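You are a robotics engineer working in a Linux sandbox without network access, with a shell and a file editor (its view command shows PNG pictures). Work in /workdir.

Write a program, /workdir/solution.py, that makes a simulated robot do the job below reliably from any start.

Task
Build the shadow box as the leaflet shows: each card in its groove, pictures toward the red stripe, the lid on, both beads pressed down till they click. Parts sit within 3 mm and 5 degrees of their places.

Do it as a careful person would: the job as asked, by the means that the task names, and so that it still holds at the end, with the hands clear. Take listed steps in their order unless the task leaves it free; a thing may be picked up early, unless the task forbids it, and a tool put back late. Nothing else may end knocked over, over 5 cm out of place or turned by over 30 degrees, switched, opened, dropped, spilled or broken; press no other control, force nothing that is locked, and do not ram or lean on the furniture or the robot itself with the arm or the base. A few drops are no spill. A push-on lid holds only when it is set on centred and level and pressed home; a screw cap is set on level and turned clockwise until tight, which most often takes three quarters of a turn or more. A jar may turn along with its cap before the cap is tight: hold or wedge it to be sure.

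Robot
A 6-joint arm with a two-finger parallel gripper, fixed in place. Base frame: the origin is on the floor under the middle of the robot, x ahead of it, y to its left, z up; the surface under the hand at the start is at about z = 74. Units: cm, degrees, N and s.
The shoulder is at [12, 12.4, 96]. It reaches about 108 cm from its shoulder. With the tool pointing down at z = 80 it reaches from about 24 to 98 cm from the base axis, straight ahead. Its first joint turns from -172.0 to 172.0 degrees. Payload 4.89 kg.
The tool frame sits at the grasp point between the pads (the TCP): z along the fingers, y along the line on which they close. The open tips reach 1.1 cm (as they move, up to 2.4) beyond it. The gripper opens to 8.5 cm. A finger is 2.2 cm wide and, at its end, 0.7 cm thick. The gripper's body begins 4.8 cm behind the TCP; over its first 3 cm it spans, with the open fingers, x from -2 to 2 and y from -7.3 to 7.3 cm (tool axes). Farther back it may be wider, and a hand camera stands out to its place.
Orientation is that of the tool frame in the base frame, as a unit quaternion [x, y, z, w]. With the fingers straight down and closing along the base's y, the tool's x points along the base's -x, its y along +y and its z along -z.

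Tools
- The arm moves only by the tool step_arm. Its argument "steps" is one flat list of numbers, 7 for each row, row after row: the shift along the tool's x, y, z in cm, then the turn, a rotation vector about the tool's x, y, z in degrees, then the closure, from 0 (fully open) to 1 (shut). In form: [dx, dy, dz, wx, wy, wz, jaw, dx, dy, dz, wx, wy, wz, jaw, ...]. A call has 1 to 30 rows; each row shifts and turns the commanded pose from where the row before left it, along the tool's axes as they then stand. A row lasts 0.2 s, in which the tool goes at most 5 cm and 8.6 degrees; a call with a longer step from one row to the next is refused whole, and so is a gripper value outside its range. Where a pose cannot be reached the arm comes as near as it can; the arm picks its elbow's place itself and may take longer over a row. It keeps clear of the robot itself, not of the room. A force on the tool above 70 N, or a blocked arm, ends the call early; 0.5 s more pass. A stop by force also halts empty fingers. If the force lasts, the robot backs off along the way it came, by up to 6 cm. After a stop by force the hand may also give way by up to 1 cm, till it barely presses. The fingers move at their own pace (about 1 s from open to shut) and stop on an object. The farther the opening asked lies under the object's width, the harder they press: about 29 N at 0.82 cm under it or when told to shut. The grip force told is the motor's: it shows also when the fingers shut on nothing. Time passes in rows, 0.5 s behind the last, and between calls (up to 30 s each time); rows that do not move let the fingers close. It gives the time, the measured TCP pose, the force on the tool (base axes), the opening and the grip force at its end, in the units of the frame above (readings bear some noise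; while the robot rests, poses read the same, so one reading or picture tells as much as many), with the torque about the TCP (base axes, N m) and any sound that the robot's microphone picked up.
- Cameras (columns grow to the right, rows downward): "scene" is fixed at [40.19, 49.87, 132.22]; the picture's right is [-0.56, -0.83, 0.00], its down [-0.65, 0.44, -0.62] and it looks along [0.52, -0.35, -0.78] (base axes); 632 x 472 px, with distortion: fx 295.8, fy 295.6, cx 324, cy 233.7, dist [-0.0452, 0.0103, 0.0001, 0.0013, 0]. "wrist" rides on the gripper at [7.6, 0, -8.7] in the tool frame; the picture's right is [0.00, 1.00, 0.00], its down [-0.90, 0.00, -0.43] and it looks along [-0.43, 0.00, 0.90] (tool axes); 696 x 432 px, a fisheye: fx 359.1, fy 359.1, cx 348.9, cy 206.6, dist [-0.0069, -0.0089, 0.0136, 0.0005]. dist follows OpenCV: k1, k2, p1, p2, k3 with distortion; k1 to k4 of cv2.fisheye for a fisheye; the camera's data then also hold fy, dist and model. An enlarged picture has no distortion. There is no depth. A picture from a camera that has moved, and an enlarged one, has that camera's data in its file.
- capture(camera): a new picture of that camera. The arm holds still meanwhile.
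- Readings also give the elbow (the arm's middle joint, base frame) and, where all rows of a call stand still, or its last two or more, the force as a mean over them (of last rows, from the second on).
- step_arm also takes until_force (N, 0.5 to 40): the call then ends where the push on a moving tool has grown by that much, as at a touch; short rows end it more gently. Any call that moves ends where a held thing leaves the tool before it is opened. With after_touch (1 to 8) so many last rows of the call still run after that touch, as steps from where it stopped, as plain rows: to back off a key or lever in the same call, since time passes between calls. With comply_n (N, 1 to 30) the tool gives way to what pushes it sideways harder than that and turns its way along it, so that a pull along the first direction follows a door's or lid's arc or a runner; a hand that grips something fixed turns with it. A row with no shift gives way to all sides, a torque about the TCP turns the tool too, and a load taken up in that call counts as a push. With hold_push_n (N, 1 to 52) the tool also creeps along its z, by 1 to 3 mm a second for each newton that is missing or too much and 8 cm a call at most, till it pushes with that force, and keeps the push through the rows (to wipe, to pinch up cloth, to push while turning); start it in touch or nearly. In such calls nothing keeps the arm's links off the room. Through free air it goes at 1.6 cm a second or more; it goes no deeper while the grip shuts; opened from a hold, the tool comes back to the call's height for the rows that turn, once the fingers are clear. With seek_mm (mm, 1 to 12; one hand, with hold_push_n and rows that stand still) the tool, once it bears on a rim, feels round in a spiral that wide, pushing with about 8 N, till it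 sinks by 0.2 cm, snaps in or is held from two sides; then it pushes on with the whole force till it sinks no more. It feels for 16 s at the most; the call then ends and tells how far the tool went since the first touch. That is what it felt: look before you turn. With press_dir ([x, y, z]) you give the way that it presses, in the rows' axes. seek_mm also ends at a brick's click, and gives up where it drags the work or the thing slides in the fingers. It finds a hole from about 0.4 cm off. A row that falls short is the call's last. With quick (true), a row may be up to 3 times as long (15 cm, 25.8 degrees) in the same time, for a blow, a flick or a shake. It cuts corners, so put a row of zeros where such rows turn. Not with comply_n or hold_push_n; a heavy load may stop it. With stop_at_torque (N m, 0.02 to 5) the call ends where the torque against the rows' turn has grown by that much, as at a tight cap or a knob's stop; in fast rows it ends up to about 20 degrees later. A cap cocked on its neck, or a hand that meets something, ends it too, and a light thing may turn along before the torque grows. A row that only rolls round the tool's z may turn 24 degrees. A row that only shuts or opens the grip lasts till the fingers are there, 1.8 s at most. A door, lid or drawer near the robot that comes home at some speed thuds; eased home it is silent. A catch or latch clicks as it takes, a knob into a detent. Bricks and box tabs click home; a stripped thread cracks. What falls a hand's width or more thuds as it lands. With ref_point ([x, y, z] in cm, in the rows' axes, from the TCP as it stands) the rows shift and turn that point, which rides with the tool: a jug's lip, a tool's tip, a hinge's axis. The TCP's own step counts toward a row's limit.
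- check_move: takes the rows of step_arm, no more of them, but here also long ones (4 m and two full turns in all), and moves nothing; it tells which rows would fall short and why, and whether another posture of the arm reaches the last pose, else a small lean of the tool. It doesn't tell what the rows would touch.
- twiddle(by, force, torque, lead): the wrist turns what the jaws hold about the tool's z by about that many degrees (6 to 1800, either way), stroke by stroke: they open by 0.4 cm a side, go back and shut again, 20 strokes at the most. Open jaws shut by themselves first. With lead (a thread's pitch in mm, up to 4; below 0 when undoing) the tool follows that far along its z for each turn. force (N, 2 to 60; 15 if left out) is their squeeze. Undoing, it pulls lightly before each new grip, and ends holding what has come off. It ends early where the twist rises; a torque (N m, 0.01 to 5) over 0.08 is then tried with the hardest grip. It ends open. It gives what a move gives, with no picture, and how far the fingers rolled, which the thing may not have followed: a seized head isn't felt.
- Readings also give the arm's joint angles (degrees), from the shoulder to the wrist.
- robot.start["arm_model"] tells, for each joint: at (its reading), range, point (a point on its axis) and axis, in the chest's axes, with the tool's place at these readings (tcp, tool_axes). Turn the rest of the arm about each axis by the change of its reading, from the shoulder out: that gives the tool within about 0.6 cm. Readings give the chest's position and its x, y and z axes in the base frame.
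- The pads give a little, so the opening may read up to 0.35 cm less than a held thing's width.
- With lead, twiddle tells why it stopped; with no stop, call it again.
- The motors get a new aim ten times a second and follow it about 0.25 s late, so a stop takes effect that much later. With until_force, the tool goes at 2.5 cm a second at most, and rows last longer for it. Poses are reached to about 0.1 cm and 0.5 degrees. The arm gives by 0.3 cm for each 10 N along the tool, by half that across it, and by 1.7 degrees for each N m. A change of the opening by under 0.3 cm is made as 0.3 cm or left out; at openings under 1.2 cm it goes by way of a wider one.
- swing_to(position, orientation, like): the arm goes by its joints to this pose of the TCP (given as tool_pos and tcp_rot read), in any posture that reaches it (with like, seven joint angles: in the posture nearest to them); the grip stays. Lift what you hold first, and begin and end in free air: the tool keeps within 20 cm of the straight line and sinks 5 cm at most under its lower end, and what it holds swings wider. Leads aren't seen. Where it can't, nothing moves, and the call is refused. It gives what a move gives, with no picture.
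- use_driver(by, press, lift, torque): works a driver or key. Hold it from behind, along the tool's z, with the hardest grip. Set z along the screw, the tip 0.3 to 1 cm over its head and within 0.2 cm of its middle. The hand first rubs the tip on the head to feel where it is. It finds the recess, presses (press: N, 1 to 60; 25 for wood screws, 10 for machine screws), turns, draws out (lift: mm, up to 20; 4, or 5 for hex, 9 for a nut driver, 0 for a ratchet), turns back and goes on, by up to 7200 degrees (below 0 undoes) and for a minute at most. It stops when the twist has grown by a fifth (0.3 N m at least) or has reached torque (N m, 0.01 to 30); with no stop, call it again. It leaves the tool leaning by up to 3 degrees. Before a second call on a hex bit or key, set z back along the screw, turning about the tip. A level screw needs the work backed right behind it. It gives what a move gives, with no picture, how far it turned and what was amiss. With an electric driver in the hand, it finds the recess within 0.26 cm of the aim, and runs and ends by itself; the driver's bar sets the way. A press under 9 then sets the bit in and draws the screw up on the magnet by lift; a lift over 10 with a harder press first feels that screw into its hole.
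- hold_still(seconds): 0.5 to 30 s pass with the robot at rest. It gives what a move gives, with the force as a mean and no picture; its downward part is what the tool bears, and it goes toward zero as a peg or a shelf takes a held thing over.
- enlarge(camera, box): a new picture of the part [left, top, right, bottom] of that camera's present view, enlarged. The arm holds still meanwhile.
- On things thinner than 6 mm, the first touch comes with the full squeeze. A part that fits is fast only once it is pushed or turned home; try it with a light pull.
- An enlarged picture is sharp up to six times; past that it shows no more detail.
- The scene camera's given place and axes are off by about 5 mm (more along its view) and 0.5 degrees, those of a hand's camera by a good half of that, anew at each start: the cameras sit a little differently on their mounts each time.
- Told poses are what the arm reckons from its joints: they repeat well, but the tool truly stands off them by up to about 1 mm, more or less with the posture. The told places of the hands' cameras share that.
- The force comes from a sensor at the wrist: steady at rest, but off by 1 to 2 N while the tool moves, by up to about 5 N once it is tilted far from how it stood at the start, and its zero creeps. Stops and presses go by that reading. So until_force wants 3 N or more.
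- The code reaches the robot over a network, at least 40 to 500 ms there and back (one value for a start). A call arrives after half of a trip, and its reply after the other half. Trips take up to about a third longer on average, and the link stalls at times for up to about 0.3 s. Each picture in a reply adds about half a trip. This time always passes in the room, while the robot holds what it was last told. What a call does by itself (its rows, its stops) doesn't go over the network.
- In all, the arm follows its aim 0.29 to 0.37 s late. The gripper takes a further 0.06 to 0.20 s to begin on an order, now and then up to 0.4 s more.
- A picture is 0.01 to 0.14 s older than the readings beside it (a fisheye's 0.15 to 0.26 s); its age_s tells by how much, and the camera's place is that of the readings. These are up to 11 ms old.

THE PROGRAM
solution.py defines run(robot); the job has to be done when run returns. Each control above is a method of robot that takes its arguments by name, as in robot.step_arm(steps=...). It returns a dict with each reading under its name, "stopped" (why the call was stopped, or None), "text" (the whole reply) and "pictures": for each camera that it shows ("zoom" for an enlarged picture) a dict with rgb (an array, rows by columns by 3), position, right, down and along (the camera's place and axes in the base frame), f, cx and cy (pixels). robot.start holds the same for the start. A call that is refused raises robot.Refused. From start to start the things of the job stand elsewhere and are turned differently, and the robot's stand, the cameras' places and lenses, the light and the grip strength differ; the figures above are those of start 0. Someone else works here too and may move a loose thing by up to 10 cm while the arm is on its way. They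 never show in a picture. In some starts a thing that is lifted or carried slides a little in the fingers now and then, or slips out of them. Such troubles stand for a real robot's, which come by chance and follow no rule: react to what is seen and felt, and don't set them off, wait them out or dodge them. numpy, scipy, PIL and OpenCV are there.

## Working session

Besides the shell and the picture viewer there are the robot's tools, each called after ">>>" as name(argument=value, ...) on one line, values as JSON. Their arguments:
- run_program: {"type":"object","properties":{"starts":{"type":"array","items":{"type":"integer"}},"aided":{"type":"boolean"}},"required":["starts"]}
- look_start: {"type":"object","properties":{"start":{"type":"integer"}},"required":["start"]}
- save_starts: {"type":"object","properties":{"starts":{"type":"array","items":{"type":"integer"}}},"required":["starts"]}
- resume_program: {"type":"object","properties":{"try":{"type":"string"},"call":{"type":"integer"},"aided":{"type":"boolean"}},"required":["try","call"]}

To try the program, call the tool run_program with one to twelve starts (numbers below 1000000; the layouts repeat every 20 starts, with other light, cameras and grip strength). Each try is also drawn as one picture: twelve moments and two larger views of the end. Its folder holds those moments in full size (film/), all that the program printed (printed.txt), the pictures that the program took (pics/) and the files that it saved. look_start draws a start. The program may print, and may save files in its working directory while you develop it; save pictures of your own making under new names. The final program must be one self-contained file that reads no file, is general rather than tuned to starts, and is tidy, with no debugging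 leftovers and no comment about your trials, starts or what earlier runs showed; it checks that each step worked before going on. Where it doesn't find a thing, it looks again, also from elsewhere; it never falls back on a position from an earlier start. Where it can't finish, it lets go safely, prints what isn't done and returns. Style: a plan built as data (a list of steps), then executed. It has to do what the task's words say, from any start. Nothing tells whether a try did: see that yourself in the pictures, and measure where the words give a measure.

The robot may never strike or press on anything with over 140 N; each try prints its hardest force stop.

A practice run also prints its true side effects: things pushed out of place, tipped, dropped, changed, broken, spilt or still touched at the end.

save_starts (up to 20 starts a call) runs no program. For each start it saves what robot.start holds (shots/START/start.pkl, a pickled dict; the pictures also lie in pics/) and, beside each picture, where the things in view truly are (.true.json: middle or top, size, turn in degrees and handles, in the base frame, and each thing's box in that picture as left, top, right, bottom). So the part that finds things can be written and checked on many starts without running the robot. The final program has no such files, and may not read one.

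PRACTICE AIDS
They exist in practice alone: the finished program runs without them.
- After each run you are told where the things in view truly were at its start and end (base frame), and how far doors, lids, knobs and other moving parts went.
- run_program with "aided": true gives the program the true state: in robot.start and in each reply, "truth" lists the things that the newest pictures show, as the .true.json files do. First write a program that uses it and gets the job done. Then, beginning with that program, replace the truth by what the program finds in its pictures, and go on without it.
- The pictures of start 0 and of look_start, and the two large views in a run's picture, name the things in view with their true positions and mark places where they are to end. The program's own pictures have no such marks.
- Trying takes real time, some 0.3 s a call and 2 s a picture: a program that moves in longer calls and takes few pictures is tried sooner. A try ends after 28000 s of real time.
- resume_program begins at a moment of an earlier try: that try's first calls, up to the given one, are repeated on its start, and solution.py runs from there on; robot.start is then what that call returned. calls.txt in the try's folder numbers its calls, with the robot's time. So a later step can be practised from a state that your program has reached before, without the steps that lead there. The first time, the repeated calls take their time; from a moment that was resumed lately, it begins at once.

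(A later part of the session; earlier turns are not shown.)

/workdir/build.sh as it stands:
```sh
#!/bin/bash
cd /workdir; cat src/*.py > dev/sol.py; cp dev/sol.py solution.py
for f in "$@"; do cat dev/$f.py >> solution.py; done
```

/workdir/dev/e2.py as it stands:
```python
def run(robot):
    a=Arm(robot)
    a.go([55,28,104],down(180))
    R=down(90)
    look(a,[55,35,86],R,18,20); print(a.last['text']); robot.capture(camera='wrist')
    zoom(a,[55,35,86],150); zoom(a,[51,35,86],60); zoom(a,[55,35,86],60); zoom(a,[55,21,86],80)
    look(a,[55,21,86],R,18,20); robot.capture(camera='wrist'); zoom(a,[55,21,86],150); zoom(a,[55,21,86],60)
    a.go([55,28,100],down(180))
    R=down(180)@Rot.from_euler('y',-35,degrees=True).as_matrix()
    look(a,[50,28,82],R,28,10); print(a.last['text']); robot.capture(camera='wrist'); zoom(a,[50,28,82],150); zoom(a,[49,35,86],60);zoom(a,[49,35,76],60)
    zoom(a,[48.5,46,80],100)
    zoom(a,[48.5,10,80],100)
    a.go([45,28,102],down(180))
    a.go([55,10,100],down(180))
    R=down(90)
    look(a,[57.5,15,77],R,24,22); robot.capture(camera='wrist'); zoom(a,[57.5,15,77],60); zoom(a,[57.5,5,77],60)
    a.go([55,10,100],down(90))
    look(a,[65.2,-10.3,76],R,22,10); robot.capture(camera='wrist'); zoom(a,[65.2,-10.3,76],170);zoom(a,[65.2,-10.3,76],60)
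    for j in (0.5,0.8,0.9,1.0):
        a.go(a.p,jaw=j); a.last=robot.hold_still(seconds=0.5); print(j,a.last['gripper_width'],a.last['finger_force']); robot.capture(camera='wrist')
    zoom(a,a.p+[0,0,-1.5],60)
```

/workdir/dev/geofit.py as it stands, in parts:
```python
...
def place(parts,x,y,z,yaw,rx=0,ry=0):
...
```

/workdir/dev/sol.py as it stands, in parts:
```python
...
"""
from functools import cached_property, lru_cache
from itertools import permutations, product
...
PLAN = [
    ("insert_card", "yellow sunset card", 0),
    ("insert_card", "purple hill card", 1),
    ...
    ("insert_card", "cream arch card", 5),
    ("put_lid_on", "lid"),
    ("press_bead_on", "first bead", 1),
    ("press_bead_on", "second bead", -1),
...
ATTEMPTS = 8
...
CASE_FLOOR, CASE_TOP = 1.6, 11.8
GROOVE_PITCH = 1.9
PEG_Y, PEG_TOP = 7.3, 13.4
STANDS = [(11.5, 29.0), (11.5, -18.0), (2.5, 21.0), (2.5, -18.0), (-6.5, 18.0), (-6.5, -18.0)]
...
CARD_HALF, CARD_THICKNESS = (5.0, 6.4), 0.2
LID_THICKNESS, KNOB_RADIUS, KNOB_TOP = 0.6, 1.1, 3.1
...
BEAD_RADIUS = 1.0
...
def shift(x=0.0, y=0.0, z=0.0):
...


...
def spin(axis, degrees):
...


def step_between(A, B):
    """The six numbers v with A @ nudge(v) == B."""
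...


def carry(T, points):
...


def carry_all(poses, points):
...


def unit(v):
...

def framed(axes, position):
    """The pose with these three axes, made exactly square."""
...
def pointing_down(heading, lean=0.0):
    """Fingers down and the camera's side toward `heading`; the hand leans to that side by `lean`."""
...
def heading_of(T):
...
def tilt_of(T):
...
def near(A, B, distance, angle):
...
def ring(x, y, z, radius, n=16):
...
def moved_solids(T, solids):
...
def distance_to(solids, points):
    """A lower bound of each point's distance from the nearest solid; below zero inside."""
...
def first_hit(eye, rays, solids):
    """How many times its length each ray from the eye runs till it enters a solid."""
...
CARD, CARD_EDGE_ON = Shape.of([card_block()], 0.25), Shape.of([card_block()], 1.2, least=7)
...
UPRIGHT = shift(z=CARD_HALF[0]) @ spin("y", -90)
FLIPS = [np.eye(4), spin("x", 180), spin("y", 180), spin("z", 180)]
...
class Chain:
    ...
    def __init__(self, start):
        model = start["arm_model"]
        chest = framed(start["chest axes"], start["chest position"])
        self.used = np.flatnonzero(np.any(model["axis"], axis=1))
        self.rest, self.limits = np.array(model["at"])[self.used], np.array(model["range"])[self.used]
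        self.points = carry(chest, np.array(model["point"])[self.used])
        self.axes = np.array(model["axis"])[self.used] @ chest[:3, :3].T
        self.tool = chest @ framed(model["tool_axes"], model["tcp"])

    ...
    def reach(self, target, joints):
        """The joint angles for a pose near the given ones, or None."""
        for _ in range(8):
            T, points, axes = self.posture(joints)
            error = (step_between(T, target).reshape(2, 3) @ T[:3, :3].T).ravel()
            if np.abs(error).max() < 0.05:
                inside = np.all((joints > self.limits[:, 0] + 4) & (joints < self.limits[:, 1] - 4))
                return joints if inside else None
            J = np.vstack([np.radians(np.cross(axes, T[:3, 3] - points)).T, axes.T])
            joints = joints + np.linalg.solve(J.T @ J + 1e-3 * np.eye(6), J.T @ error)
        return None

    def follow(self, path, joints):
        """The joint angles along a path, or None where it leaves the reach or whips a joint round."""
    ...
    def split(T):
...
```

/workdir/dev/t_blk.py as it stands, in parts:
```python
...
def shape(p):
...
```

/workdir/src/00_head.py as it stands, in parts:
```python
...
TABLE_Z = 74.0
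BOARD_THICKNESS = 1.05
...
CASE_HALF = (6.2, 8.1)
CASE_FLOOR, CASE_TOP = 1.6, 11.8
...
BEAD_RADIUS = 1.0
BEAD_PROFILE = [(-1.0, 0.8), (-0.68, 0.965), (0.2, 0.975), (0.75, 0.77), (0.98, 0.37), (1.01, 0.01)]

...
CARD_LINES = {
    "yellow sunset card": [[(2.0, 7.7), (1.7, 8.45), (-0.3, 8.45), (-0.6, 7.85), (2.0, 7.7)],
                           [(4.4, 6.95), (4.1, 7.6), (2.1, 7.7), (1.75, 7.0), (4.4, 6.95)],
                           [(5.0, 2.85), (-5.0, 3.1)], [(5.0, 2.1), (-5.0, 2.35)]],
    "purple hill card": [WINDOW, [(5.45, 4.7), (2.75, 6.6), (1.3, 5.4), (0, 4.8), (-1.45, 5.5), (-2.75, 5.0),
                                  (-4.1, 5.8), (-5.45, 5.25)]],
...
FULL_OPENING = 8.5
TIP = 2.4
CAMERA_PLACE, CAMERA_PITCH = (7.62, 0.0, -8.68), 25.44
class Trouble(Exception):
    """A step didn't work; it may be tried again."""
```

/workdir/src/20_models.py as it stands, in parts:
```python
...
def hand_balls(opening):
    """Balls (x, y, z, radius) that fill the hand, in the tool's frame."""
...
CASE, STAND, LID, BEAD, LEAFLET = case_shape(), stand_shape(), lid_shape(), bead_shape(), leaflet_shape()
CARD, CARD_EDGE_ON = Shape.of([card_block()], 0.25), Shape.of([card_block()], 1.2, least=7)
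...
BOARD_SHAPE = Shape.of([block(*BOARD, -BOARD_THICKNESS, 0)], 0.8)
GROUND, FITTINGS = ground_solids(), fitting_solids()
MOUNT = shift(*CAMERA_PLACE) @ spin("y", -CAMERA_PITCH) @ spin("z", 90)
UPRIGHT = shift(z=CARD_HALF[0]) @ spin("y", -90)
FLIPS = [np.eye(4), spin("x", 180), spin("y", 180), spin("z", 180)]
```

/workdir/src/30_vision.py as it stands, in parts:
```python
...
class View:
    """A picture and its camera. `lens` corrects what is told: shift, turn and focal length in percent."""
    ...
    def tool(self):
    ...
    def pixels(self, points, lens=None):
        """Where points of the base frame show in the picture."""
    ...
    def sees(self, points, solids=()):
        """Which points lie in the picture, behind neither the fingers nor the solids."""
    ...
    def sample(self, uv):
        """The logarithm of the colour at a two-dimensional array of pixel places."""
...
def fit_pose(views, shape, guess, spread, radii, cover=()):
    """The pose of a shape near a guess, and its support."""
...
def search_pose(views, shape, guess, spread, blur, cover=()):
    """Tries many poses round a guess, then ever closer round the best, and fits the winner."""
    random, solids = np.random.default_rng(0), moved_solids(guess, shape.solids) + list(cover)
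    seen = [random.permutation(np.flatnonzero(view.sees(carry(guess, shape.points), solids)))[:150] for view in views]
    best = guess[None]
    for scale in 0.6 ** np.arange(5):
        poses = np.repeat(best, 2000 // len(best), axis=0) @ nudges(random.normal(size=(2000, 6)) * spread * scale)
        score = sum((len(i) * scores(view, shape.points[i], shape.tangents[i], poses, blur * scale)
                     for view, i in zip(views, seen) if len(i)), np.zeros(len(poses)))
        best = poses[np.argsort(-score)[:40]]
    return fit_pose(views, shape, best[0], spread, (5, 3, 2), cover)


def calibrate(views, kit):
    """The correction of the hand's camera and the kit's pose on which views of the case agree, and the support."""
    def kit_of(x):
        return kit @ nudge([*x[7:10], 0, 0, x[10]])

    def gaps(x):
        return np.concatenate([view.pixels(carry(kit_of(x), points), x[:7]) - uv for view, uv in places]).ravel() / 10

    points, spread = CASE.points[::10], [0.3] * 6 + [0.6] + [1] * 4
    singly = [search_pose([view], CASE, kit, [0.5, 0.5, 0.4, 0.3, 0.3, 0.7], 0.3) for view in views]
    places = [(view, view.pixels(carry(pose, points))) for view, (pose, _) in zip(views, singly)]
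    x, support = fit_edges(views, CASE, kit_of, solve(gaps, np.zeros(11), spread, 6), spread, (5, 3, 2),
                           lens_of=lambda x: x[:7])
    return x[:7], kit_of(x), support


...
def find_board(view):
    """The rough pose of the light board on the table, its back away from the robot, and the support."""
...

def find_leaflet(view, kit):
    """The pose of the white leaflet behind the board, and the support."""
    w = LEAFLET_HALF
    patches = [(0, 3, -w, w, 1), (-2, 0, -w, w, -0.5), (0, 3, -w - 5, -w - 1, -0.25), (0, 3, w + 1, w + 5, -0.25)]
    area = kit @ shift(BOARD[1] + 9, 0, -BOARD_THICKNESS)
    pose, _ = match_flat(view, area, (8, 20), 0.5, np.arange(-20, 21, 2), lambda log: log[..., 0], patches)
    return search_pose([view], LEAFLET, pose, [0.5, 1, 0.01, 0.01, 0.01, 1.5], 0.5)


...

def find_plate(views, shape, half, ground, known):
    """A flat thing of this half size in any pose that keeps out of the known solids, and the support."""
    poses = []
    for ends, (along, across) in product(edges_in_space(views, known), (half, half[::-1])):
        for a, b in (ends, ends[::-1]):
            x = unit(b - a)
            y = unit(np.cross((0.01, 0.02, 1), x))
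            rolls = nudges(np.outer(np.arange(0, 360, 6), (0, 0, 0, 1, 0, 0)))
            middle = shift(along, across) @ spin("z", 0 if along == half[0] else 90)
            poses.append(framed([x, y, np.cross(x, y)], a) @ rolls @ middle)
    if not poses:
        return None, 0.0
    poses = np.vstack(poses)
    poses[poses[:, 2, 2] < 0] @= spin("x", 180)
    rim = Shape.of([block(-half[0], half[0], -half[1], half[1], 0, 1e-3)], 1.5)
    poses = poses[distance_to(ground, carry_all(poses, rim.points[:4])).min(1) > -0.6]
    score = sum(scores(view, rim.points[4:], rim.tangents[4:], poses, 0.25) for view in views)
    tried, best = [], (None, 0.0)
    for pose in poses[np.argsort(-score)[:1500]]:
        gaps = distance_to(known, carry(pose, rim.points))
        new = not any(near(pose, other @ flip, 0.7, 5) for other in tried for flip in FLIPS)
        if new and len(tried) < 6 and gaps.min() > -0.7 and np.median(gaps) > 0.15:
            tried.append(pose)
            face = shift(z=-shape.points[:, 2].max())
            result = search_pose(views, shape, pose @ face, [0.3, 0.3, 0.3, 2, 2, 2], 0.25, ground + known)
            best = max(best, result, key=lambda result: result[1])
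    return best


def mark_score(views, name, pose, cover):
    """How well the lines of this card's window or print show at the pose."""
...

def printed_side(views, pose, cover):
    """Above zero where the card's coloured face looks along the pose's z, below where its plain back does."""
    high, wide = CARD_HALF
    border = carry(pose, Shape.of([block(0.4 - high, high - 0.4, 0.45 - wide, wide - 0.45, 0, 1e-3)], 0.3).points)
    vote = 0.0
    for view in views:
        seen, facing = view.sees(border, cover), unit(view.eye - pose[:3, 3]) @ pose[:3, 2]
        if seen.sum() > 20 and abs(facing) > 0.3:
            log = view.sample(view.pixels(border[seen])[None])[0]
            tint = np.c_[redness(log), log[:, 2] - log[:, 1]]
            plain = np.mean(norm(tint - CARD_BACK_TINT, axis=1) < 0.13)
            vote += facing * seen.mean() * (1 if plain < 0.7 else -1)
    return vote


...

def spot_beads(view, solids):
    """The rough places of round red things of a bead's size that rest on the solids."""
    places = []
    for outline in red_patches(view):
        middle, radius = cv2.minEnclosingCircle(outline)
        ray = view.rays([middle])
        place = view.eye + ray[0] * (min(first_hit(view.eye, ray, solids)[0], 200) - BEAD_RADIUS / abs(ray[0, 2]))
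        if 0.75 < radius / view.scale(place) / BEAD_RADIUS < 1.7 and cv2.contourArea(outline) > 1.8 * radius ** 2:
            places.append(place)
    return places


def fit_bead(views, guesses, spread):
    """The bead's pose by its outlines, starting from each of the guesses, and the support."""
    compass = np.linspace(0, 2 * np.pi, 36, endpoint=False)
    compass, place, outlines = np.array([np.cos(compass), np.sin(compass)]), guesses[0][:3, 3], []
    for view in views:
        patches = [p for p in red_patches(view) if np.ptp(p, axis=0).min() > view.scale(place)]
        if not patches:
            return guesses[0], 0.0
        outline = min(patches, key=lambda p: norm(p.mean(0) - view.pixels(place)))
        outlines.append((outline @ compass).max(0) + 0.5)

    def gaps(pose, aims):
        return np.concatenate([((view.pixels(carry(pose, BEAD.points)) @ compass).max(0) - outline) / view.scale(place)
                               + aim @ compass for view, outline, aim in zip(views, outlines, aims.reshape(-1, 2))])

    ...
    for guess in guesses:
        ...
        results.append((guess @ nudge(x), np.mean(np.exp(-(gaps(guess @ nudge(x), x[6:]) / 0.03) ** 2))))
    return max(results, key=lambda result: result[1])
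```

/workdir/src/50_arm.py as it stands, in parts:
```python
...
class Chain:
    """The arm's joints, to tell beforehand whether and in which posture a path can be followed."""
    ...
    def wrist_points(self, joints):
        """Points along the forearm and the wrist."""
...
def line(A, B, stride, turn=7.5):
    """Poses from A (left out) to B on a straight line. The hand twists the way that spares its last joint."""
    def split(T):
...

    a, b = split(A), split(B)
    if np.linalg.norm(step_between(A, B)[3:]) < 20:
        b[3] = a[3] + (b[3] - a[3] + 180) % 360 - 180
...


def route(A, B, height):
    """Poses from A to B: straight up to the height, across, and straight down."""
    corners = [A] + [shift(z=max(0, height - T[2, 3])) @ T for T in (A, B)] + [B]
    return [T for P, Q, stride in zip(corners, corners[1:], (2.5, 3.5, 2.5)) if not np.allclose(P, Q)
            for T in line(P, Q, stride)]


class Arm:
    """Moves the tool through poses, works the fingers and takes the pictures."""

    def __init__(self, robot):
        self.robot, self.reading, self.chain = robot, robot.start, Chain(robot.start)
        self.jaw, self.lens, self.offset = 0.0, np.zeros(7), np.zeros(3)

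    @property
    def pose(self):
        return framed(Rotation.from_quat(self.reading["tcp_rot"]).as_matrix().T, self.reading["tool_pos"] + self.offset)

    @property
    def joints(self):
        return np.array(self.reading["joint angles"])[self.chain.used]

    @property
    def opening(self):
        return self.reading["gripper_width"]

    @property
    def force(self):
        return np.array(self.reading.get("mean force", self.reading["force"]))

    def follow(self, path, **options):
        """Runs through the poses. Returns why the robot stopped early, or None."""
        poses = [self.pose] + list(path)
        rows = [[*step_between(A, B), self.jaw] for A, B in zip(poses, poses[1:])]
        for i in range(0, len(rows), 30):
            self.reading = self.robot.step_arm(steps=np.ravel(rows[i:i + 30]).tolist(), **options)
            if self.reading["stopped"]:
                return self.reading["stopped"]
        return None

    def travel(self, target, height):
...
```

```bash
cd /workdir && python - <<'EOF'
p='src/00_head.py'; s=open(p).read()
s=s.replace("[(-1.0, 0.8), (-0.68, 0.965), (0.2, 0.975), (0.75, 0.77), (0.98, 0.37), (1.01, 0.01)]","[(-1.0, 0.76), (-0.7, 0.93), (0.22, 0.955), (0.75, 0.74), (0.96, 0.33), (1.0, 0.02)]")
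open(p,'w').write(s)
p='src/20_models.py'; s=open(p).read()
s=s.replace("FLIPS = [","BEAD_RESTS = [np.eye(4), spin(\"y\", 180)] + [spin(\"z\", a) @ spin(\"y\", b) for a in range(0, 360, 30) for b in (90, 148)]\nFLIPS = [")
open(p,'w').write(s)
p='src/30_vision.py'; s=open(p).read()
s=s.replace('''def fit_bead(''','''def hole_vote(view, pose):
    """Above zero where a dark hole shows just as this pose of the bead has it, below where it fails to."""
    if unit(pose[:3, 3] - view.eye) @ pose[:3, 2] < 0.3:
        return 0.0
    rings = np.array([ring(0, 0, BEAD_PROFILE[0][0], radius)[:, 0] for radius in (0.2, 0.56)])
    inside, around = view.sample(view.pixels(carry(pose, rings)))[..., 0]
    return np.clip(around - inside, 0, 0.4).mean() - 0.12


def fit_bead(''')
s=s.replace("    return max(results, key=lambda result: result[1])\n\n\n","    return max(results, key=lambda result: result[1] + sum(hole_vote(view, result[0]) for view in views))\n\n\n")
open(p,'w').write(s)

p='src/50_arm.py'; s=open(p).read()
s=s.replace('np.linalg.norm','norm')
a=s.index('def route('); 
s=s[:a]+'''def route(A, B, height):
    """The three legs of a way from A to B: straight up to the height, across, and straight down."""
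    corners = [A] + [shift(z=max(0, height - T[2, 3])) @ T for T in (A, B)] + [B]
    return [[] if np.allclose(P, Q) else line(P, Q, stride) for P, Q, stride in zip(corners, corners[1:], (2, 3, 2))]


class Arm:
    """Moves the tool through poses, works the fingers and takes the pictures."""

    def __init__(self, robot):
        self.robot, self.reading, self.chain = robot, robot.start, Chain(robot.start)
        self.jaw, self.lens, self.offset = 0.0, np.zeros(7), np.zeros(3)

    @property
    def pose(self):
        axes = Rotation.from_quat(self.reading["tcp_rot"]).as_matrix().T
        return framed(axes, self.reading["tool_pos"] + self.offset)

    @property
    def joints(self):
        return np.array(self.reading["joint angles"])[self.chain.used]

    @property
    def opening(self):
        return self.reading["gripper_width"]

    @property
    def force(self):
        return np.array(self.reading.get("mean force", self.reading["force"]))

    def follow(self, path, **options):
        """Runs through the poses. Returns whether something in the way stopped the hand."""
        poses = [self.pose] + list(path)
        rows = [[*step_between(A, B), self.jaw] for A, B in zip(poses, poses[1:])]
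        for i in range(0, len(rows), 30):
            self.reading = self.robot.step_arm(steps=np.ravel(rows[i:i + 30]).tolist(), **options)
            if "left the tool" in (self.reading["stopped"] or ""):
                raise Trouble("it slipped out of the fingers")
            if self.reading["stopped"]:
                return True
        return False

    def slide(self, target, stride=1.5, force=None):
        """Goes straight to a pose, or until it meets the force. Returns whether it did."""
        return self.follow(line(self.pose, target, stride), **({"until_force": force} if force else {}))

    def rise(self, by, stride=1.5, force=None):
        return self.slide(shift(z=by) @ self.pose, stride, force)

    def lower(self, by, stride, force):
        return self.rise(-by, stride, force)

    def settle(self, target, point):
        """Brings the tool to a pose, and then a point of it (tool's frame) exactly to its place."""
        self.slide(target, 1.0)
        for _ in range(3):
            error = carry(target, point) - carry(self.pose, point)
            if norm(error) < 0.025:
                break
            self.slide(shift(*error) @ self.pose)

    def open_to(self, opening):
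        self.jaw = float(np.clip(1 - opening / FULL_OPENING, 0, 1))
        self.reading = self.robot.step_arm(steps=[0, 0, 0, 0, 0, 0, self.jaw] * 3)

    def look(self, points=None):
        """A picture of the hand's camera; with points, an enlarged one that takes them in."""
        self.reading = self.robot.hold_still(seconds=0.5)
        if points is None:
            picture = self.robot.capture(camera="wrist")["pictures"]["wrist"]
        else:
            whole = View(self.robot.start["pictures"]["wrist"], lens=self.lens)
            whole.told = self.pose @ MOUNT
            uv = whole.pixels(points)
            half = min(max(np.ptp(uv, axis=0).max() / 2 + 10, 40), whole.size.min() / 2)
            middle = np.clip((uv.min(0) + uv.max(0)) / 2, half, whole.size - half)
            box = [int(v) for v in (*middle - half, *middle + half)]
            picture = self.robot.enlarge(camera="wrist", box=box)["pictures"]["zoom"]
        view = View(picture, self.opening, self.lens)
        self.offset = view.tool[:3, 3] - self.reading["tool_pos"]
        return view

    def look_from_room(self):
        return View(self.robot.capture(camera="scene")["pictures"]["scene"])


'''
open(p,'w').write(s)
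EOF
cat > src/55_bench.py <<'EOF'
# ---------------------------------------------------------------- the place of work

class Part:
    """A loose thing and where it was seen last."""

    def __init__(self, shape, name=None):
        self.shape, self.name, self.pose = shape, name, None

    def points(self, pose=None):
        return carry(self.pose if pose is None else pose, self.shape.points)


def viewpoint(target, heading, lean, distance):
    """The tool's pose from which the hand's camera sees the target well clear of the fingers."""
    sight = np.add(CAMERA_PLACE, distance * np.array([-0.26, 0, 0.965]))
    return shift(*target) @ pointing_down(heading, lean) @ shift(*-sight)


class Bench:
    """Knows where things are, and moves the hand between them."""

    def __init__(self, robot):
        self.arm, self.kit = Arm(robot), np.eye(4)
        self.parts = {name: Part(CARD, name) for name in CARD_LINES}
        self.parts.update({"lid": Part(LID), "first bead": Part(BEAD), "second bead": Part(BEAD),
                           "leaflet": Part(LEAFLET)})
        self.held, self.in_hand, self.failed = None, None, []

    def loose(self, *left_out):
        """The solids of the loose things."""
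        parts = [part for part in self.parts.values() if part.pose is not None and part not in left_out]
        poses = [self.arm.pose @ self.in_hand if part is self.held else part.pose for part in parts]
        return [solid for part, pose in zip(parts, poses) for solid in moved_solids(pose, part.shape.solids)]

    def things(self, *left_out):
        return moved_solids(self.kit, FITTINGS) + self.loose(*left_out)

    def ground(self):
        return moved_solids(self.kit, GROUND)

    def room(self, poses, opening, *left_out, load=()):
        """For each pose of the tool, how far the hand and its load stay from everything else."""
        balls = np.vstack([hand_balls(round(opening, 1)), np.insert(np.reshape(load, (-1, 3)), 3, 0.2, axis=1)])
        points = carry_all(np.reshape(poses, (-1, 4, 4)), balls[:, :3])
        return (distance_to(self.ground() + self.things(self.held, *left_out), points) - balls[:, 3]).min(1)

    def way(self, start, joints, target, opening, *left_out, load=()):
        """A free path that the arm can follow and the joint angles at its end, or None."""
        if any(near(target, pose, 0.5, 4) for pose in self.failed):
            return None
        ends = min(self.room([start, target], opening, *left_out).min() - 0.1, 0.3)
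        for height in (0, 10, 15, 19, 23, 27, 32, 38, 44):
            up, across, down = route(start, target, self.kit[2, 3] + height)
            if self.room(across + [(up or [start])[-1]], opening, *left_out, load=load).min() < 0.8:
                continue
            postures = self.arm.chain.follow(up + across + down, joints)
            if postures is None or self.room(up + down + [target], opening, *left_out).min() < ends:
                continue
            wrist = np.vstack([self.arm.chain.wrist_points(posture) for posture in [joints] + postures[::2]])
            if distance_to(self.ground() + self.things(), wrist).min() > 7:
                return up + across + down, ([joints] + postures)[-1]
        return None

    def try_to_go(self, target):
        """Travels to the pose if there is a free way. Returns whether there was."""
        arm = self.arm
        load = () if self.held is None else self.held.points(self.in_hand)[::4]
        way = self.way(arm.pose, arm.joints, target, arm.opening, load=load)
        if way and (arm.follow(way[0]) or not near(arm.pose, target, 1, 3)):
            self.failed.append(target)
            raise Trouble("the hand was stopped on its way")
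        return bool(way)

    def go(self, targets):
        """Travels to the first of the poses that there is a way to, and returns its number."""
        for i, target in enumerate(targets):
            if self.room(target, self.arm.opening)[0] > 0.1 and self.try_to_go(target):
                return i
        raise Trouble("the hand can't get there")

    def look_from(self, sides, count, points, distance, in_sight=0.0):
        """Pictures of the points from the first so many sides (heading, lean) that the arm gets to."""
        views, middle = [], (points.min(0) + points.max(0)) / 2
        for heading, lean in sides:
            pose = viewpoint(middle, heading_of(self.kit) + heading, lean, distance)
            eye = carry(pose, CAMERA_PLACE)
            free = np.mean(first_hit(eye, points - eye, self.things()) > 0.9)
            if len(views) < count and free >= in_sight and self.room(pose, FULL_OPENING)[0] > 1.5 and self.try_to_go(pose):
                if self.arm.jaw:
                    self.arm.open_to(FULL_OPENING)
                views.append(self.arm.look(points))
        return views

    def look_round(self, place):
        """Wide pictures of the surroundings of a place, from several sides."""
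        points = ring(*place[:2], self.kit[2, 3] + 3, 19)[:, 0]
        sides = [(180, 20), (125, 5), (235, 5), (180, -10), (90, 0), (270, 0), (150, 20), (210, 20), (90, -20), (270, -20)]
        return self.look_from(sides, 4, points, 46)

    def case_corners(self):
        wide, long = CASE_HALF
        return carry(self.kit, [*product((-wide, wide), (-long, long), (0, CASE_TOP))])

    def move_kit(self, kit):
        for part in self.parts.values():
            if part.pose is not None:
                part.pose = kit @ inv(self.kit) @ part.pose
        self.kit = kit

    def find_kit(self):
        """Finds the board from afar, then the case from close by, and tunes the hand's camera on it."""
        arm = self.arm
        kit, support = find_board(arm.look_from_room())
        self.move_kit(kit if support > 0.4 else shift(60, 0, TABLE_Z + BOARD_THICKNESS))
        arm.open_to(FULL_OPENING)
        for x, y in ((-12, 0), (-12, 25), (-12, -25), (-22, 0)):
            if self.try_to_go(self.kit @ shift(x, y, 38) @ pointing_down(180)):
                view = arm.look()
                guesses = (self.kit, find_board(view)[0])
                fits = [fit_pose([view], BOARD_SHAPE, guess, [3, 3, 0.3, 0.01, 0.01, 3], (20, 12, 8, 5, 3))[0]
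                        for guess in guesses]
                kit, support = max((search_pose([view], CASE, fit, [0.5, 0.5, 0.3, 0.01, 0.01, 1], 0.4) for fit in fits),
                                   key=lambda result: result[1])
                if support > 0.35:
                    break
        else:
            raise Trouble("the case wasn't found")
        self.move_kit(kit)
        sides = [(145, 25), (215, 25), (270, -5), (90, -5), (180, 10), (180, 30)]
        views = self.look_from(sides, 4, self.case_corners(), 29)
        lens, kit, support = calibrate(views, self.kit)
        if len(views) < 3 or support < 0.45:
            raise Trouble("the views of the case don't agree")
        arm.lens = lens
        self.move_kit(kit)

    def track_case(self):
        """Measures anew, from where the hand is, just where the case stands."""
        view = self.arm.look(self.case_corners())
        kit, support = fit_pose([view], CASE, self.kit, [0.3, 0.3, 0.3, 0.02, 0.02, 0.5], (7, 5, 3, 2), self.loose())
        if support < 0.4:
            kit, support = search_pose([view], CASE, self.kit, [0.6, 0.6, 0.1, 0.02, 0.02, 1.5], 0.3, self.loose())
        if support < 0.3:
            raise Trouble("the case isn't where it was")
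        self.move_kit(kit)

    def choose_grasp(self, part, opening, options):
        """The first option (grasp, start of the approach, goals of the part) that the hand has room and reach for.

        Grasp and approach are in the part's frame. Returns them with the goal that goes with them.
        """
        arm, options = self.arm, list(options)
        for first in range(0, len(options), 60):
            batch = options[first:first + 60]
            rooms = self.room([part.pose @ grasp for grasp, _, _ in batch], opening)
            for (grasp, before, goals), room in zip(batch, rooms):
                approach = line(part.pose @ before, part.pose @ grasp, 0.7)
                if room < 0.04 or self.room(approach, opening).min() < 0.04:
                    continue
                goals = [goal for goal in goals if self.room(goal @ grasp, min(opening, 2.6), part)[0] > -0.05]
                way = goals and self.way(arm.pose, arm.joints, part.pose @ before, arm.opening)
                postures = way and arm.chain.follow(approach, way[1])
                load = part.points(inv(grasp))[::4]
                for goal in goals[:6] if postures else ():
                    if self.way(approach[-1], postures[-1], goal @ grasp, 0, part, load=load):
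                        return grasp, before, goal
        return None

    def take(self, part, grasp, before, widths):
        """From the start of the approach: goes in, grips and checks the grip."""
        arm = self.arm
        arm.settle(part.pose @ before, [0, 0, TIP])
        if arm.slide(part.pose @ grasp, 0.4, force=4) and not near(arm.pose, part.pose @ grasp, 0.3, 3):
            self.failed.append(part.pose @ before)
            arm.slide(part.pose @ before)
            raise Trouble("the fingers met something")
        arm.open_to(0)
        if not widths[0] < arm.opening < widths[1]:
            arm.open_to(arm.opening + 1.5)
            arm.slide(part.pose @ before)
            raise Trouble("the fingers missed it")
        self.held, self.in_hand = part, inv(arm.pose) @ part.pose

    def hold_at(self, pose, point=(0, 0, 0)):
        """Brings the held part to a pose close by; the point of it most exactly."""
        self.arm.settle(pose @ inv(self.in_hand), carry(self.in_hand, point))

    def held_pose(self):
        return self.arm.pose @ self.in_hand

    def let_go(self, opening):
        """Opens the fingers and draws them back."""
        self.held.pose, self.held = self.held_pose(), None
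        self.arm.open_to(opening)
        self.arm.slide(self.arm.pose @ shift(z=-3), 0.7)

    def set_down(self, goal, opening):
        """Carries the held part over the goal, lowers it till it rests and lets go."""
        self.go([shift(z=2.5) @ goal @ inv(self.in_hand)])
        self.hold_at(shift(z=2.5) @ goal)
        self.arm.lower(3.3, 0.15, 3)
        self.let_go(opening)

    def free_hand(self):
        """After a trouble: puts back what is still held, or notes where it was lost."""
        part = self.held
        if part and self.arm.opening > 0.1:
            self.set_down(part.pose, self.arm.opening + 0.8)
        elif part:
            part.pose, self.held = self.held_pose(), None
            self.arm.rise(3)


EOF
```

```text
(no output)
```

```bash
cd /workdir && python - <<'EOF'
p='src/55_bench.py'; s=open(p).read()
s=s.replace('''        self.shape, self.name, self.pose = shape, name, None
''','''        self.shape, self.name, self.pose, self.sure, self.done = shape, name, None, False, False
''')
s=s.replace('''def viewpoint(''','''# A way to take a part, in the part's frame: the tool's pose as the fingers shut, where its approach starts,
# its pose once the part has settled in the grip, and (in the base frame) poses that the part may be put down in.
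Grasp = namedtuple("Grasp", "pose before hold goals")


def viewpoint(''')
a=s.index('    def choose_grasp'); b=s.index('    def hold_at')
s=s[:a]+'''    def choose_grasp(self, part, opening, release, grasps):
        """The first of the grasps, with a goal of it, that the hand has room and reach for; else None."""
        arm, grasps = self.arm, list(grasps)
        for first in range(0, len(grasps), 60):
            batch = grasps[first:first + 60]
            for grasp, room in zip(batch, self.room([part.pose @ grasp.pose for grasp in batch], opening)):
                approach = room > 0.03 and line(part.pose @ grasp.before, part.pose @ grasp.pose, 0.7)
                if not approach or self.room([part.pose @ grasp.before] + approach, opening).min() < 0.03:
                    continue
                goals = [goal for goal in grasp.goals if self.room(goal @ grasp.hold, release, part)[0] > 0]
                way = goals and self.way(arm.pose, arm.joints, part.pose @ grasp.before, arm.opening)
                postures = way and arm.chain.follow(approach, way[1])
                load = part.points(inv(grasp.hold))[::4]
                for goal in goals[:6] if postures else ():
                    if self.way(approach[-1], postures[-1], goal @ grasp.hold, release, part, load=load):
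                        return grasp, goal
        return None

    def take(self, part, opening, grasp, widths, look_again):
        """Goes to the part, measures it once more, grips it and lifts it a little."""
        arm = self.arm
        if arm.opening > opening + 0.3:
            arm.open_to(opening)
        self.go([part.pose @ grasp.before])
        arm.open_to(opening)
        pose, support = look_again(arm.look(part.points()))
        if support < 0.3 or norm(pose[:3, 3] - part.pose[:3, 3]) > 0.8:
            raise Trouble("it isn't where it was")
        part.pose = pose
        arm.settle(pose @ grasp.before, [0, 0, TIP])
        if arm.slide(pose @ grasp.pose, 0.4, force=4) and not near(arm.pose, pose @ grasp.pose, 0.3, 3):
            self.failed.append(pose @ grasp.before)
            arm.slide(pose @ grasp.before)
            raise Trouble("the fingers met something")
        arm.open_to(0)
        if not widths[0] < arm.opening < widths[1]:
            arm.open_to(opening)
            arm.slide(pose @ grasp.before)
            raise Trouble("the fingers missed it")
        self.held, self.in_hand = part, inv(grasp.hold) @ inv(step_pose(pose @ grasp.pose, arm.pose))
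        if arm.rise(2.5, 0.5, force=8):
            raise Trouble("it is caught")

'''.replace("inv(grasp.hold) @ inv(step_pose(pose @ grasp.pose, arm.pose))","inv(arm.pose) @ pose @ grasp.pose @ inv(grasp.hold)")+s[b:]
s=s.replace("calibrate(views, self.kit)","calibrate(views, self.kit, self.loose())")
s=s.replace('''        self.move_kit(kit)
        sides =''','''        self.move_kit(kit)
        self.parts["leaflet"].pose, _ = find_leaflet(view, kit)
        sides =''')
open(p,'w').write(s)
p='src/30_vision.py'; s=open(p).read()
s=s.replace("def calibrate(views, kit):","def calibrate(views, kit, cover):").replace("0.3, 0.3, 0.7], 0.3) for view","0.3, 0.3, 0.7], 0.3, cover) for view").replace('''spread, (5, 3, 2),
                           lens_of''','''spread, (5, 3, 2), cover,
                           lens_of''')
open(p,'w').write(s)
p='src/00_head.py'; s=open(p).read()
s=s.replace("from functools","from collections import namedtuple\nfrom functools")
open(p,'w').write(s)
p='src/50_arm.py'; s=open(p).read()
s=s.replace('''            if np.abs(error).max() < 0.05:
                inside = np.all((joints > self.limits[:, 0] + 4) & (joints < self.limits[:, 1] - 4))
                return joints if inside else None
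            J = np.vstack([np.radians(np.cross(axes, T[:3, 3] - points)).T, axes.T])
''','''            J = np.vstack([np.radians(np.cross(axes, T[:3, 3] - points)).T, axes.T])
            if np.abs(error).max() < 0.05:
                inside = np.all((joints > self.limits[:, 0] + 4) & (joints < self.limits[:, 1] - 4))
                return joints if inside and np.linalg.svd(J, compute_uv=False)[-1] > 0.06 else None
''')
open(p,'w').write(s)
EOF
cat > src/60_job.py <<'EOF'
# ---------------------------------------------------------------- the job

SEARCH_PLACES = [(3, 24), (3, -26), (0, 0), (-18, 22), (-18, -22), (8, 46), (3, -46), (20, 0)]
CLOSE_SIDES = [(180, 25), (90, 25), (270, 25), (0, 20), (135, 25), (225, 25), (45, 20), (315, 20),
               (180, 0), (90, 0), (270, 0), (90, -30), (270, -30), (45, -30), (0, -30)]
FREE_SPOTS = [(7, 17), (-2, 30), (7, -26), (-2, -28), (7, 35), (-2, 36), (7, -34)]


def card_grasp(goals, side, flip, lean, along=0.0, depth=1.4, tilt=0.0):
    """The fingers on the faces of a card, `depth` inside the edge that lies `side` degrees round from its top.

    The hand leans in the card's plane by `lean` and stands out of that plane by `tilt`.
    """
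    tip = spin("z", side) @ shift(CARD_HALF[side % 180 // 90] - depth, along) @ spin("y", 90) @ pointing_down(90 + flip, lean)
    pose = tip @ spin("x", tilt) @ shift(z=-TIP)
    hold = tip @ shift(z=depth * (np.cos(np.radians(tilt)) - 1) - TIP)
    return Grasp(pose, shift(*-(depth + 1.5) * tip[:3, 2]) @ pose, hold, goals)


def straight_grasp(pose, goals):
    return Grasp(pose, pose @ shift(z=-3.5), pose, goals)


class Job(Bench):
    """The steps of the plan. Each returns whether its part is now in place, and is called until it is."""

    def slot(self, stand):
        return self.kit @ shift(*stand)

    def seat(self, groove):
        return self.kit @ shift((2.5 - groove) * GROOVE_PITCH, 0, CASE_FLOOR) @ UPRIGHT

    def survey(self):
        """Finds the kit, tells the cards in the stands apart, and notes where lid and beads are."""
        self.find_kit()
        for x, y in SEARCH_PLACES[:2]:
            views = self.look_round(carry(self.kit, (x, y, 0)))
            cards = [self.parts[name] for name in CARD_LINES]
            for stand in (stand for stand in STANDS if stand[1] * y > 0):
                pose, support = self.fit_standing_card(views, self.slot(stand) @ UPRIGHT)
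                card = max(cards, key=lambda c: max(mark_score(views, c.name, pose @ f, self.things()) for f in FLIPS))
                if support > 0.3:
                    cards.remove(card)
                    self.orient(card, views, pose, pose)
            self.note_beads(views)
            if self.parts["lid"].pose is None:
                self.spot_lid(self.parts["lid"], views, None)

    # ---- finding the parts

    def search(self, part, spot):
        """Looks for a part that isn't known to be anywhere: round its last place first, then all over the table."""
        last, part.pose = part.pose, None
        places = carry(self.kit, [(x, y, 0) for x, y in SEARCH_PLACES])
        if last is not None:
            places = [last[:3, 3], *sorted(places, key=lambda place: norm(place - last[:3, 3]))]
        for place in places:
            views = self.look_round(place)
            self.note_beads(views)
            if spot(part, views, last):
                return
        raise Trouble("it is nowhere to be seen")

    def fit_standing_card(self, views, guess):
        return search_pose(views, CARD, guess, [0.1, 0.3, 0.15, 0.3, 0.7, 0.3], 0.2, self.things())

    def orient(self, card, views, pose, last):
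        """Settles which way round the card lies at this pose; where nothing shows it, the way nearest to the last."""
        cover = self.things(card)
        face = printed_side(views, pose, cover + [])

        def likelihood(turned):
            alike = 0 if last is None else np.trace(last[:3, :3].T @ turned[:3, :3])
            return mark_score(views, card.name, turned, cover) + 0.3 * face * turned[:3, 2] @ pose[:3, 2] + 0.01 * alike

        card.pose, card.sure = max((pose @ flip for flip in FLIPS), key=likelihood), True

    def spot_card(self, card, views, last):
        slots = [self.slot(stand) @ UPRIGHT for stand in STANDS] + [self.seat(groove) for groove in range(6)]
        slots = [pose for pose in slots if np.median(distance_to(self.loose(), card.points(pose))) > 0.5]
        fits = [self.fit_standing_card(views, pose) for pose in slots if last is None or norm((pose - last)[:2, 3]) < 12]
        fits.append(find_plate(views, CARD, CARD_HALF, self.ground(), self.things()))
        pose, support = max(fits, key=lambda fit: fit[1])
        if support > 0.4:
            self.orient(card, views, pose, last)
        return support > 0.4

    def spot_lid(self, lid, views, last):
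        pose, support = find_plate(views, LID, CASE_HALF, self.ground(), self.things())
        if support > 0.4:
            lid.pose, lid.sure = pose, True
        return support > 0.4

    def note_beads(self, views):
        """Takes the round red things that two views agree on for the beads that are still to be fitted."""
        beads = [part for part in self.parts.values() if part.shape is BEAD]
        leaflet = self.parts["leaflet"]
        solids = self.ground() + self.things(leaflet, *beads)
        seen = [place for view in views for place in spot_beads(view, solids)
                if view.sees(place[None], moved_solids(leaflet.pose, LEAFLET.solids))[0]]
        places = []
        for place in seen:
            alike = [other for other in seen if norm(other - place) < 1.3]
            taken = places + [bead.pose[:3, 3] for bead in beads if bead.done]
            if len(alike) > 1 and all(norm(other - place) > 1.5 for other in taken):
                places.append(np.mean(alike, axis=0))
        for bead, place in zip([bead for bead in beads if not bead.done], places):
            bead.pose, bead.sure = shift(*place), False

    def spot_bead(self, bead, views=None, last=None):
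        """Looks closely at the place of a bead, to tell how it lies."""
        if bead.pose is None:
            return False
        rough, bead.pose = bead.pose, None
        views = self.look_from(CLOSE_SIDES, 3, carry(rough, 2 * BEAD.points), 28, in_sight=0.6)
        pose, support = fit_bead(views, [shift(*rough[:3, 3]) @ rest for rest in BEAD_RESTS], [1, 1, 1, 20, 20, 1])
        if len(views) > 1 and support > 0.45:
            bead.pose, bead.sure = shift(*pose[:3, 3]) if tilt_of(pose) < 12 else pose, True
        return bead.sure

    # ---- the cards

    def take_card(self, card, grasp):
        def look_again(view):
            return fit_pose([view], CARD, card.pose, [0.1, 0.15, 0.2, 0.7, 0.7, 0.3], (16, 10, 6, 3, 2), self.things(card))

        self.take(card, 1.6, grasp, (0.1, 1.3), look_again)

    def insert_card(self, card, groove):
        arm = self.arm
        if not card.sure:
            self.search(card, self.spot_card)
        if near(card.pose, self.seat(groove), 0.3, 4):
            return True
        grasps = [card_grasp([self.seat(groove)], 0, flip, lean) for lean in (12, 20, 28) for flip in (0, 180)]
        choice = card.pose[2, 0] > 0.9 and self.choose_grasp(card, 1.6, 0.7, grasps)
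        if not choice:
            return self.stand_card(card)
        self.take_card(card, choice[0])
        depth, foot = CASE_TOP - CASE_FLOOR, (-CARD_HALF[0], 0, 0)
        self.go([shift(z=depth + 1.5) @ self.seat(groove) @ inv(self.in_hand)])
        self.track_case()
        for _ in range(3):
            self.measure_held_card()
            self.hold_at(shift(z=depth + 0.7) @ self.seat(groove), foot)
            any(arm.lower(by, stride, 4) for by, stride in ((1.7, 0.15), (depth - 1.8, 0.5), (1.5, 0.12)))
            left = (self.held_pose() - self.seat(groove))[2, 3]
            if left < 0.6:
                break
            arm.rise(depth + 1.5 - left, 0.7)
        else:
            raise Trouble("it doesn't go into its groove")
        self.let_go(0.7)
        view = arm.look(card.points(self.seat(groove)))
        card.pose, support = fit_pose([view], CARD, self.seat(groove), [0.1] * 6, (7, 5, 3, 2), self.things(card))
        card.sure = support > 0.3
        return card.sure and near(card.pose, self.seat(groove), 0.3, 4)

    def measure_held_card(self):
        """Tells from the card's edge and its two near corners how it sits in the fingers."""
        corners = self.held.points(self.in_hand)
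        view = self.arm.look(carry(self.arm.pose, corners[corners[:, 0] > 3]))
        pose, support = search_pose([view], CARD_EDGE_ON, self.held_pose(), [0.25, 0.4, 0.04, 0.3, 0.3, 3], 0.1)
        if support < 0.4:
            raise Trouble("it has slid too far in the fingers")
        self.in_hand = inv(self.arm.pose) @ pose

    def stand_card(self, card):
        raise Trouble("no way to take it")

    # ---- the lid

    def put_lid_on(self, lid):
        arm = self.arm
        if not lid.sure:
            self.search(lid, self.spot_lid)

        def homes():
            return [self.kit @ shift(z=CASE_TOP) @ spin("z", turn) for turn in (0, 180)]

        def look_again(view):
            return search_pose([view], LID, lid.pose, [0.2, 0.2, 0.2, 1, 1, 1], 0.2, self.ground() + self.things(lid))

        if any(near(lid.pose, home, 0.25, 2) for home in homes()):
            return True
        grasps = [straight_grasp(shift(z=1.3) @ pointing_down(heading, lean) @ shift(z=-TIP), homes())
                  for lean in (0, -15, 15, -30, 30) for heading in (90, 270, 0, 180, 45, 135, 225, 315)]
        choice = self.choose_grasp(lid, 4.5, 3.2, grasps)
        if not choice:
            raise Trouble("there is no way to take it")
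        self.take(lid, 4.5, choice[0], (1.2, 2.6), look_again)
        home, depth = choice[1], PEG_TOP - CASE_TOP
        self.go([shift(z=depth + 1.5) @ home @ inv(self.in_hand)])
        for _ in range(3):
            view = arm.look(lid.points(self.held_pose()))
            pose, support = search_pose([view], LID, self.held_pose(), [0.2, 0.2, 0.2, 2, 2, 2], 0.2)
            self.in_hand = inv(arm.pose) @ pose
            self.hold_at(shift(z=depth + 0.6) @ home)
            arm.lower(depth + 1.2, 0.12, 4)
            left = (self.held_pose() - home)[2, 3]
            if left < 0.5:
                break
            arm.rise(depth + 1.5 - left, 0.7)
        else:
            raise Trouble("it doesn't go onto the pegs")
        self.let_go(3.2)
        lid.pose, support = look_again(arm.look(lid.points()))
        lid.sure = support > 0.3
        return lid.sure and near(lid.pose, home, 0.25, 2)

    # ---- the beads

    def take_bead(self, bead, grasp):
        self.take(bead, 3.4, grasp, (1.4, 2.2), lambda view: fit_bead([view], [bead.pose], [0.3, 0.3, 0.1, 1, 1, 1]))

    def press_bead_on(self, bead, side):
        arm = self.arm
        if not bead.sure and not self.spot_bead(bead):
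            self.search(bead, self.spot_bead)
        if tilt_of(bead.pose) > 25:
            return self.turn_bead_up(bead)

        def home():
            return self.kit @ shift(0, side * PEG_Y, CASE_TOP + LID_THICKNESS + BEAD_RADIUS)

        grasps = []
        for lean, heading in product((0, 12, -12, 25, -25), range(0, 360, 30)):
            pose = pointing_down(heading, lean) @ shift(z=0.65 - abs(lean) / 80 - TIP)
            grasps.append(straight_grasp(pose, [home() @ spin("z", turn - heading) for turn in (180, 90 * side, -90 * side)]))
        choice = self.choose_grasp(bead, 3.4, 2.8, grasps)
        if not choice:
            raise Trouble("there is no way to take it")
        self.take_bead(bead, choice[0])
        turn, depth = inv(home()) @ choice[1], PEG_TOP - CASE_TOP - LID_THICKNESS
        self.go([shift(z=depth + 2) @ home() @ turn @ inv(self.in_hand)])
        self.track_case()
        for _ in range(3):
            self.measure_held_bead()
            self.hold_at(shift(z=depth + 0.5) @ home() @ turn, (0, 0, -BEAD_RADIUS))
            arm.lower(depth + 0.8, 0.08, 4)
            left = (self.held_pose() - home())[2, 3]
            if left < depth - 0.12:
                break
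            arm.rise(2)
        else:
            raise Trouble("it doesn't go onto its peg")
        arm.lower(left + 1.2, 0.08, 30)
        self.let_go(2.8)
        bead.pose, support = fit_bead([arm.look(bead.points())], [home()], [0.03, 0.03, 0.5, 2, 2, 1])
        bead.sure = support > 0.4
        return bead.sure and near(bead.pose, home(), 0.2, 360)

    def measure_held_bead(self):
        view = self.arm.look(carry(self.held_pose(), 1.5 * BEAD.points))
        pose, support = fit_bead([view], [self.held_pose()], [0.3, 0.3, 0.3, 4, 4, 1])
        self.in_hand = inv(self.arm.pose) @ pose

    def turn_bead_up(self, bead):
        raise Trouble("no way to take it")

    # ---- running the plan

    def carry_out(self, action, name, *details):
        """Works at one step of the plan. Returns whether it is done."""
        part = self.parts[name]
        for _ in range(ATTEMPTS):
            try:
                self.free_hand()
                part.done = getattr(self, action)(part, *details)
            except Trouble as trouble:
                print(f"{name}: {trouble}")
                part.sure = False
            if part.done:
                return True
        return False


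def run(robot):
    job = Job(robot)
    job.survey()
    for step in PLAN:
        if not job.carry_out(*step):
            break
EOF
cat > dev/dbg.py <<'EOF'


# ======== DEBUG
import time as _time, sys as _sys
np.set_printoptions(precision=2, suppress=True, linewidth=200)
_LOG = open('log.txt', 'w')
_JOB = [None]; _TRUTH = {}; _DEPTH = [0]
def _fmt(v):
    if isinstance(v, (float, np.floating)): return f'{v:.2f}'
    if isinstance(v, np.ndarray) and v.shape == (4, 4):
        T = inv(_JOB[0].kit) @ v if _JOB[0] else v
        return f'<{T[:3, 3]} r{Rotation.from_matrix(T[:3, :3]).as_rotvec(degrees=True).round(1)}>'
    if isinstance(v, Part): return str(v.name or [k for k, p in _JOB[0].parts.items() if p is v][0])
    if isinstance(v, Grasp): return f'G{v.pose[:3, 3]}z{v.pose[:3, 2]}x{v.pose[:3, 0]}'
    if isinstance(v, tuple): return '(' + ', '.join(map(_fmt, v)) + ')'
    if isinstance(v, list): return f'[{len(v)}]'
    return str(v)[:150]
def log(*a):
    print('  ' * _DEPTH[0] + ' '.join(v if isinstance(v, str) else _fmt(v) for v in a), file=_LOG, flush=True)
def _shape(a):
    for v in a:
        if isinstance(v, Shape): return [k for k, g in globals().items() if g is v][0]
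    return ''
def _wrap_fn(name):
    f = globals()[name]
    def g(*a, **k):
        if _QUIET[0]: return f(*a, **k)
        _QUIET[0] = name != 'find_plate'; t = _time.time()
        try: r = f(*a, **k)
        finally: _QUIET[0] = False
        guess = a[2] if name in ('fit_pose', 'search_pose') else a[1][0] if name == 'fit_bead' else None
        log('~' + name, _shape(a), r, *(('d', step_between(guess, r[0])) if guess is not None else ()), *([f'{_time.time() - t:.0f}s'] if _time.time() - t > 2 else []))
        return r
    globals()[name] = g
_QUIET = [False]
for _n in ('fit_pose', 'search_pose', 'calibrate', 'find_board', 'find_leaflet', 'find_plate', 'fit_bead', 'printed_side'): _wrap_fn(_n)
def _wrap_m(cls, name, ret=True):
    f = getattr(cls, name)
    def g(self, *a, **k):
        t = _time.time()
        if not ret or ret == 'both': log('>' + name, *[v for v in a if isinstance(v, (Part, int, str))], f'[call {_SPY[0].n} t={_SPY[0].last["t"]}]')
        _DEPTH[0] += 1
        try: r = f(self, *a, **k)
        finally: _DEPTH[0] -= 1
        if ret: log('<' + name, r, *[v.pose for v in a if isinstance(v, Part) and name in ('orient', 'spot_bead')], *([f'{_time.time() - t:.0f}s'] if _time.time() - t > 3 else []))
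        return r
    setattr(cls, name, g)
for _n in ('insert_card', 'put_lid_on', 'press_bead_on'): _wrap_m(Job, _n, 'both')
for _n in ('stand_card', 'turn_bead_up', 'search', 'survey', 'take', 'set_down', 'drag_card'):
    if hasattr(Job, _n): _wrap_m(Job, _n, False)
for _n in ('choose_grasp', 'orient', 'spot_bead'): _wrap_m(Job, _n)
_init = Job.__init__
def _i(self, r): _init(self, r); _JOB[0] = self
Job.__init__ = _i
_ti = Trouble.__init__
def _t(self, *a): _ti(self, *a); log('!!TROUBLE', *a, f'[call {_SPY[0].n}] line {_sys._getframe(1).f_lineno}')
Trouble.__init__ = _t
_SPY = [None]
class _Spy:
    def __init__(s, r):
        s._r = r; s.start = r.start; s.Refused = r.Refused; s.n = 0; s.seen = {}; s.k = 0; s.last = r.start; _SPY[0] = s; s.pics = 0
    def __getattr__(s, name):
        f = getattr(s._r, name)
        def g(**kw):
            r = f(**kw); s.n += 1
            if name in ('capture', 'enlarge'):
                s.k += 1; log(f'.pic{s.k}')
                for t in r.get('truth', []):
                    key = (t['name'], tuple(t['centre']), t['yaw'], t['tilt'])
                    old = s.seen.get(t['name'], []); _TRUTH[t['name']] = t
                    if not any(np.abs(np.subtract(key[1], o[1])).max() < 0.15 and abs(key[3] - o[3]) < 2 and abs(key[2] - o[2]) < 2 for o in old[-3:]):
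                        s.seen[t['name']] = old + [key]
                        T = Rotation.from_quat(s.last['tcp_rot']).as_matrix().T @ (np.array(t['centre']) - s.last['tool_pos'])
                        if s.k > 1: log('  =truth', key[0][:12], carry(inv(_JOB[0].kit), key[1]), *key[2:], *(('in tool', T) if np.linalg.norm(T) < 7.5 else ()))
            elif name != 'check_move':
                s.last = r
                extra = [l[:110] for l in r['text'].split('\n') if l.split(':')[0] not in ('t', 'tool_pos', 'tcp_rot', 'force', 'mean force', 'wrist_torque', 'gripper_width', 'finger_force', 'joint angles', 'elbow', 'chest position', 'chest axes') and not l.startswith('joints allow')]
                extra = [l[:17] + ' touch' if 'changed by as much' in l else l for l in extra]
                j = _JOB[0]
                if extra or r['stopped']:
                    j and setattr(j.arm, 'reading', r)
                    log(f'#{s.n}', ';'.join(extra), np.array(r['force']), 'w', r['gripper_width'], *([j.held_pose()] if j and j.held else []))
            return r
        return g
_run = run
def run(robot):
    try: _run(_Spy(robot))
    except Exception:
        import traceback; log(traceback.format_exc()); print('EXC')
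EOF
cat > dev/nocards.py <<'EOF'
PLAN = PLAN[6:]
EOF
./build.sh dbg; python -c "
import sys; sys.path.insert(0,'dev')
from sol import *
g=card_grasp([],0,0,0); print(UPRIGHT@g.pose, pointing_down(90))"
```

```text
[[ 6.12323400e-17  1.00000000e+00  1.22464680e-16 -7.34788079e-17]
 [ 1.00000000e+00 -6.12323400e-17 -7.49879891e-33  1.79971174e-32]
 [-1.50403894e-49  1.22464680e-16 -1.00000000e+00  1.10000000e+01]
 [ 0.00000000e+00  0.00000000e+00  0.00000000e+00  1.00000000e+00]] [[ 6.12323400e-17  1.00000000e+00  1.22464680e-16  0.00000000e+00]
 [ 1.00000000e+00 -6.12323400e-17 -7.49879891e-33  0.00000000e+00]
 [ 0.00000000e+00  1.22464680e-16 -1.00000000e+00  0.00000000e+00]
 [ 0.00000000e+00  0.00000000e+00  0.00000000e+00  1.00000000e+00]]
```

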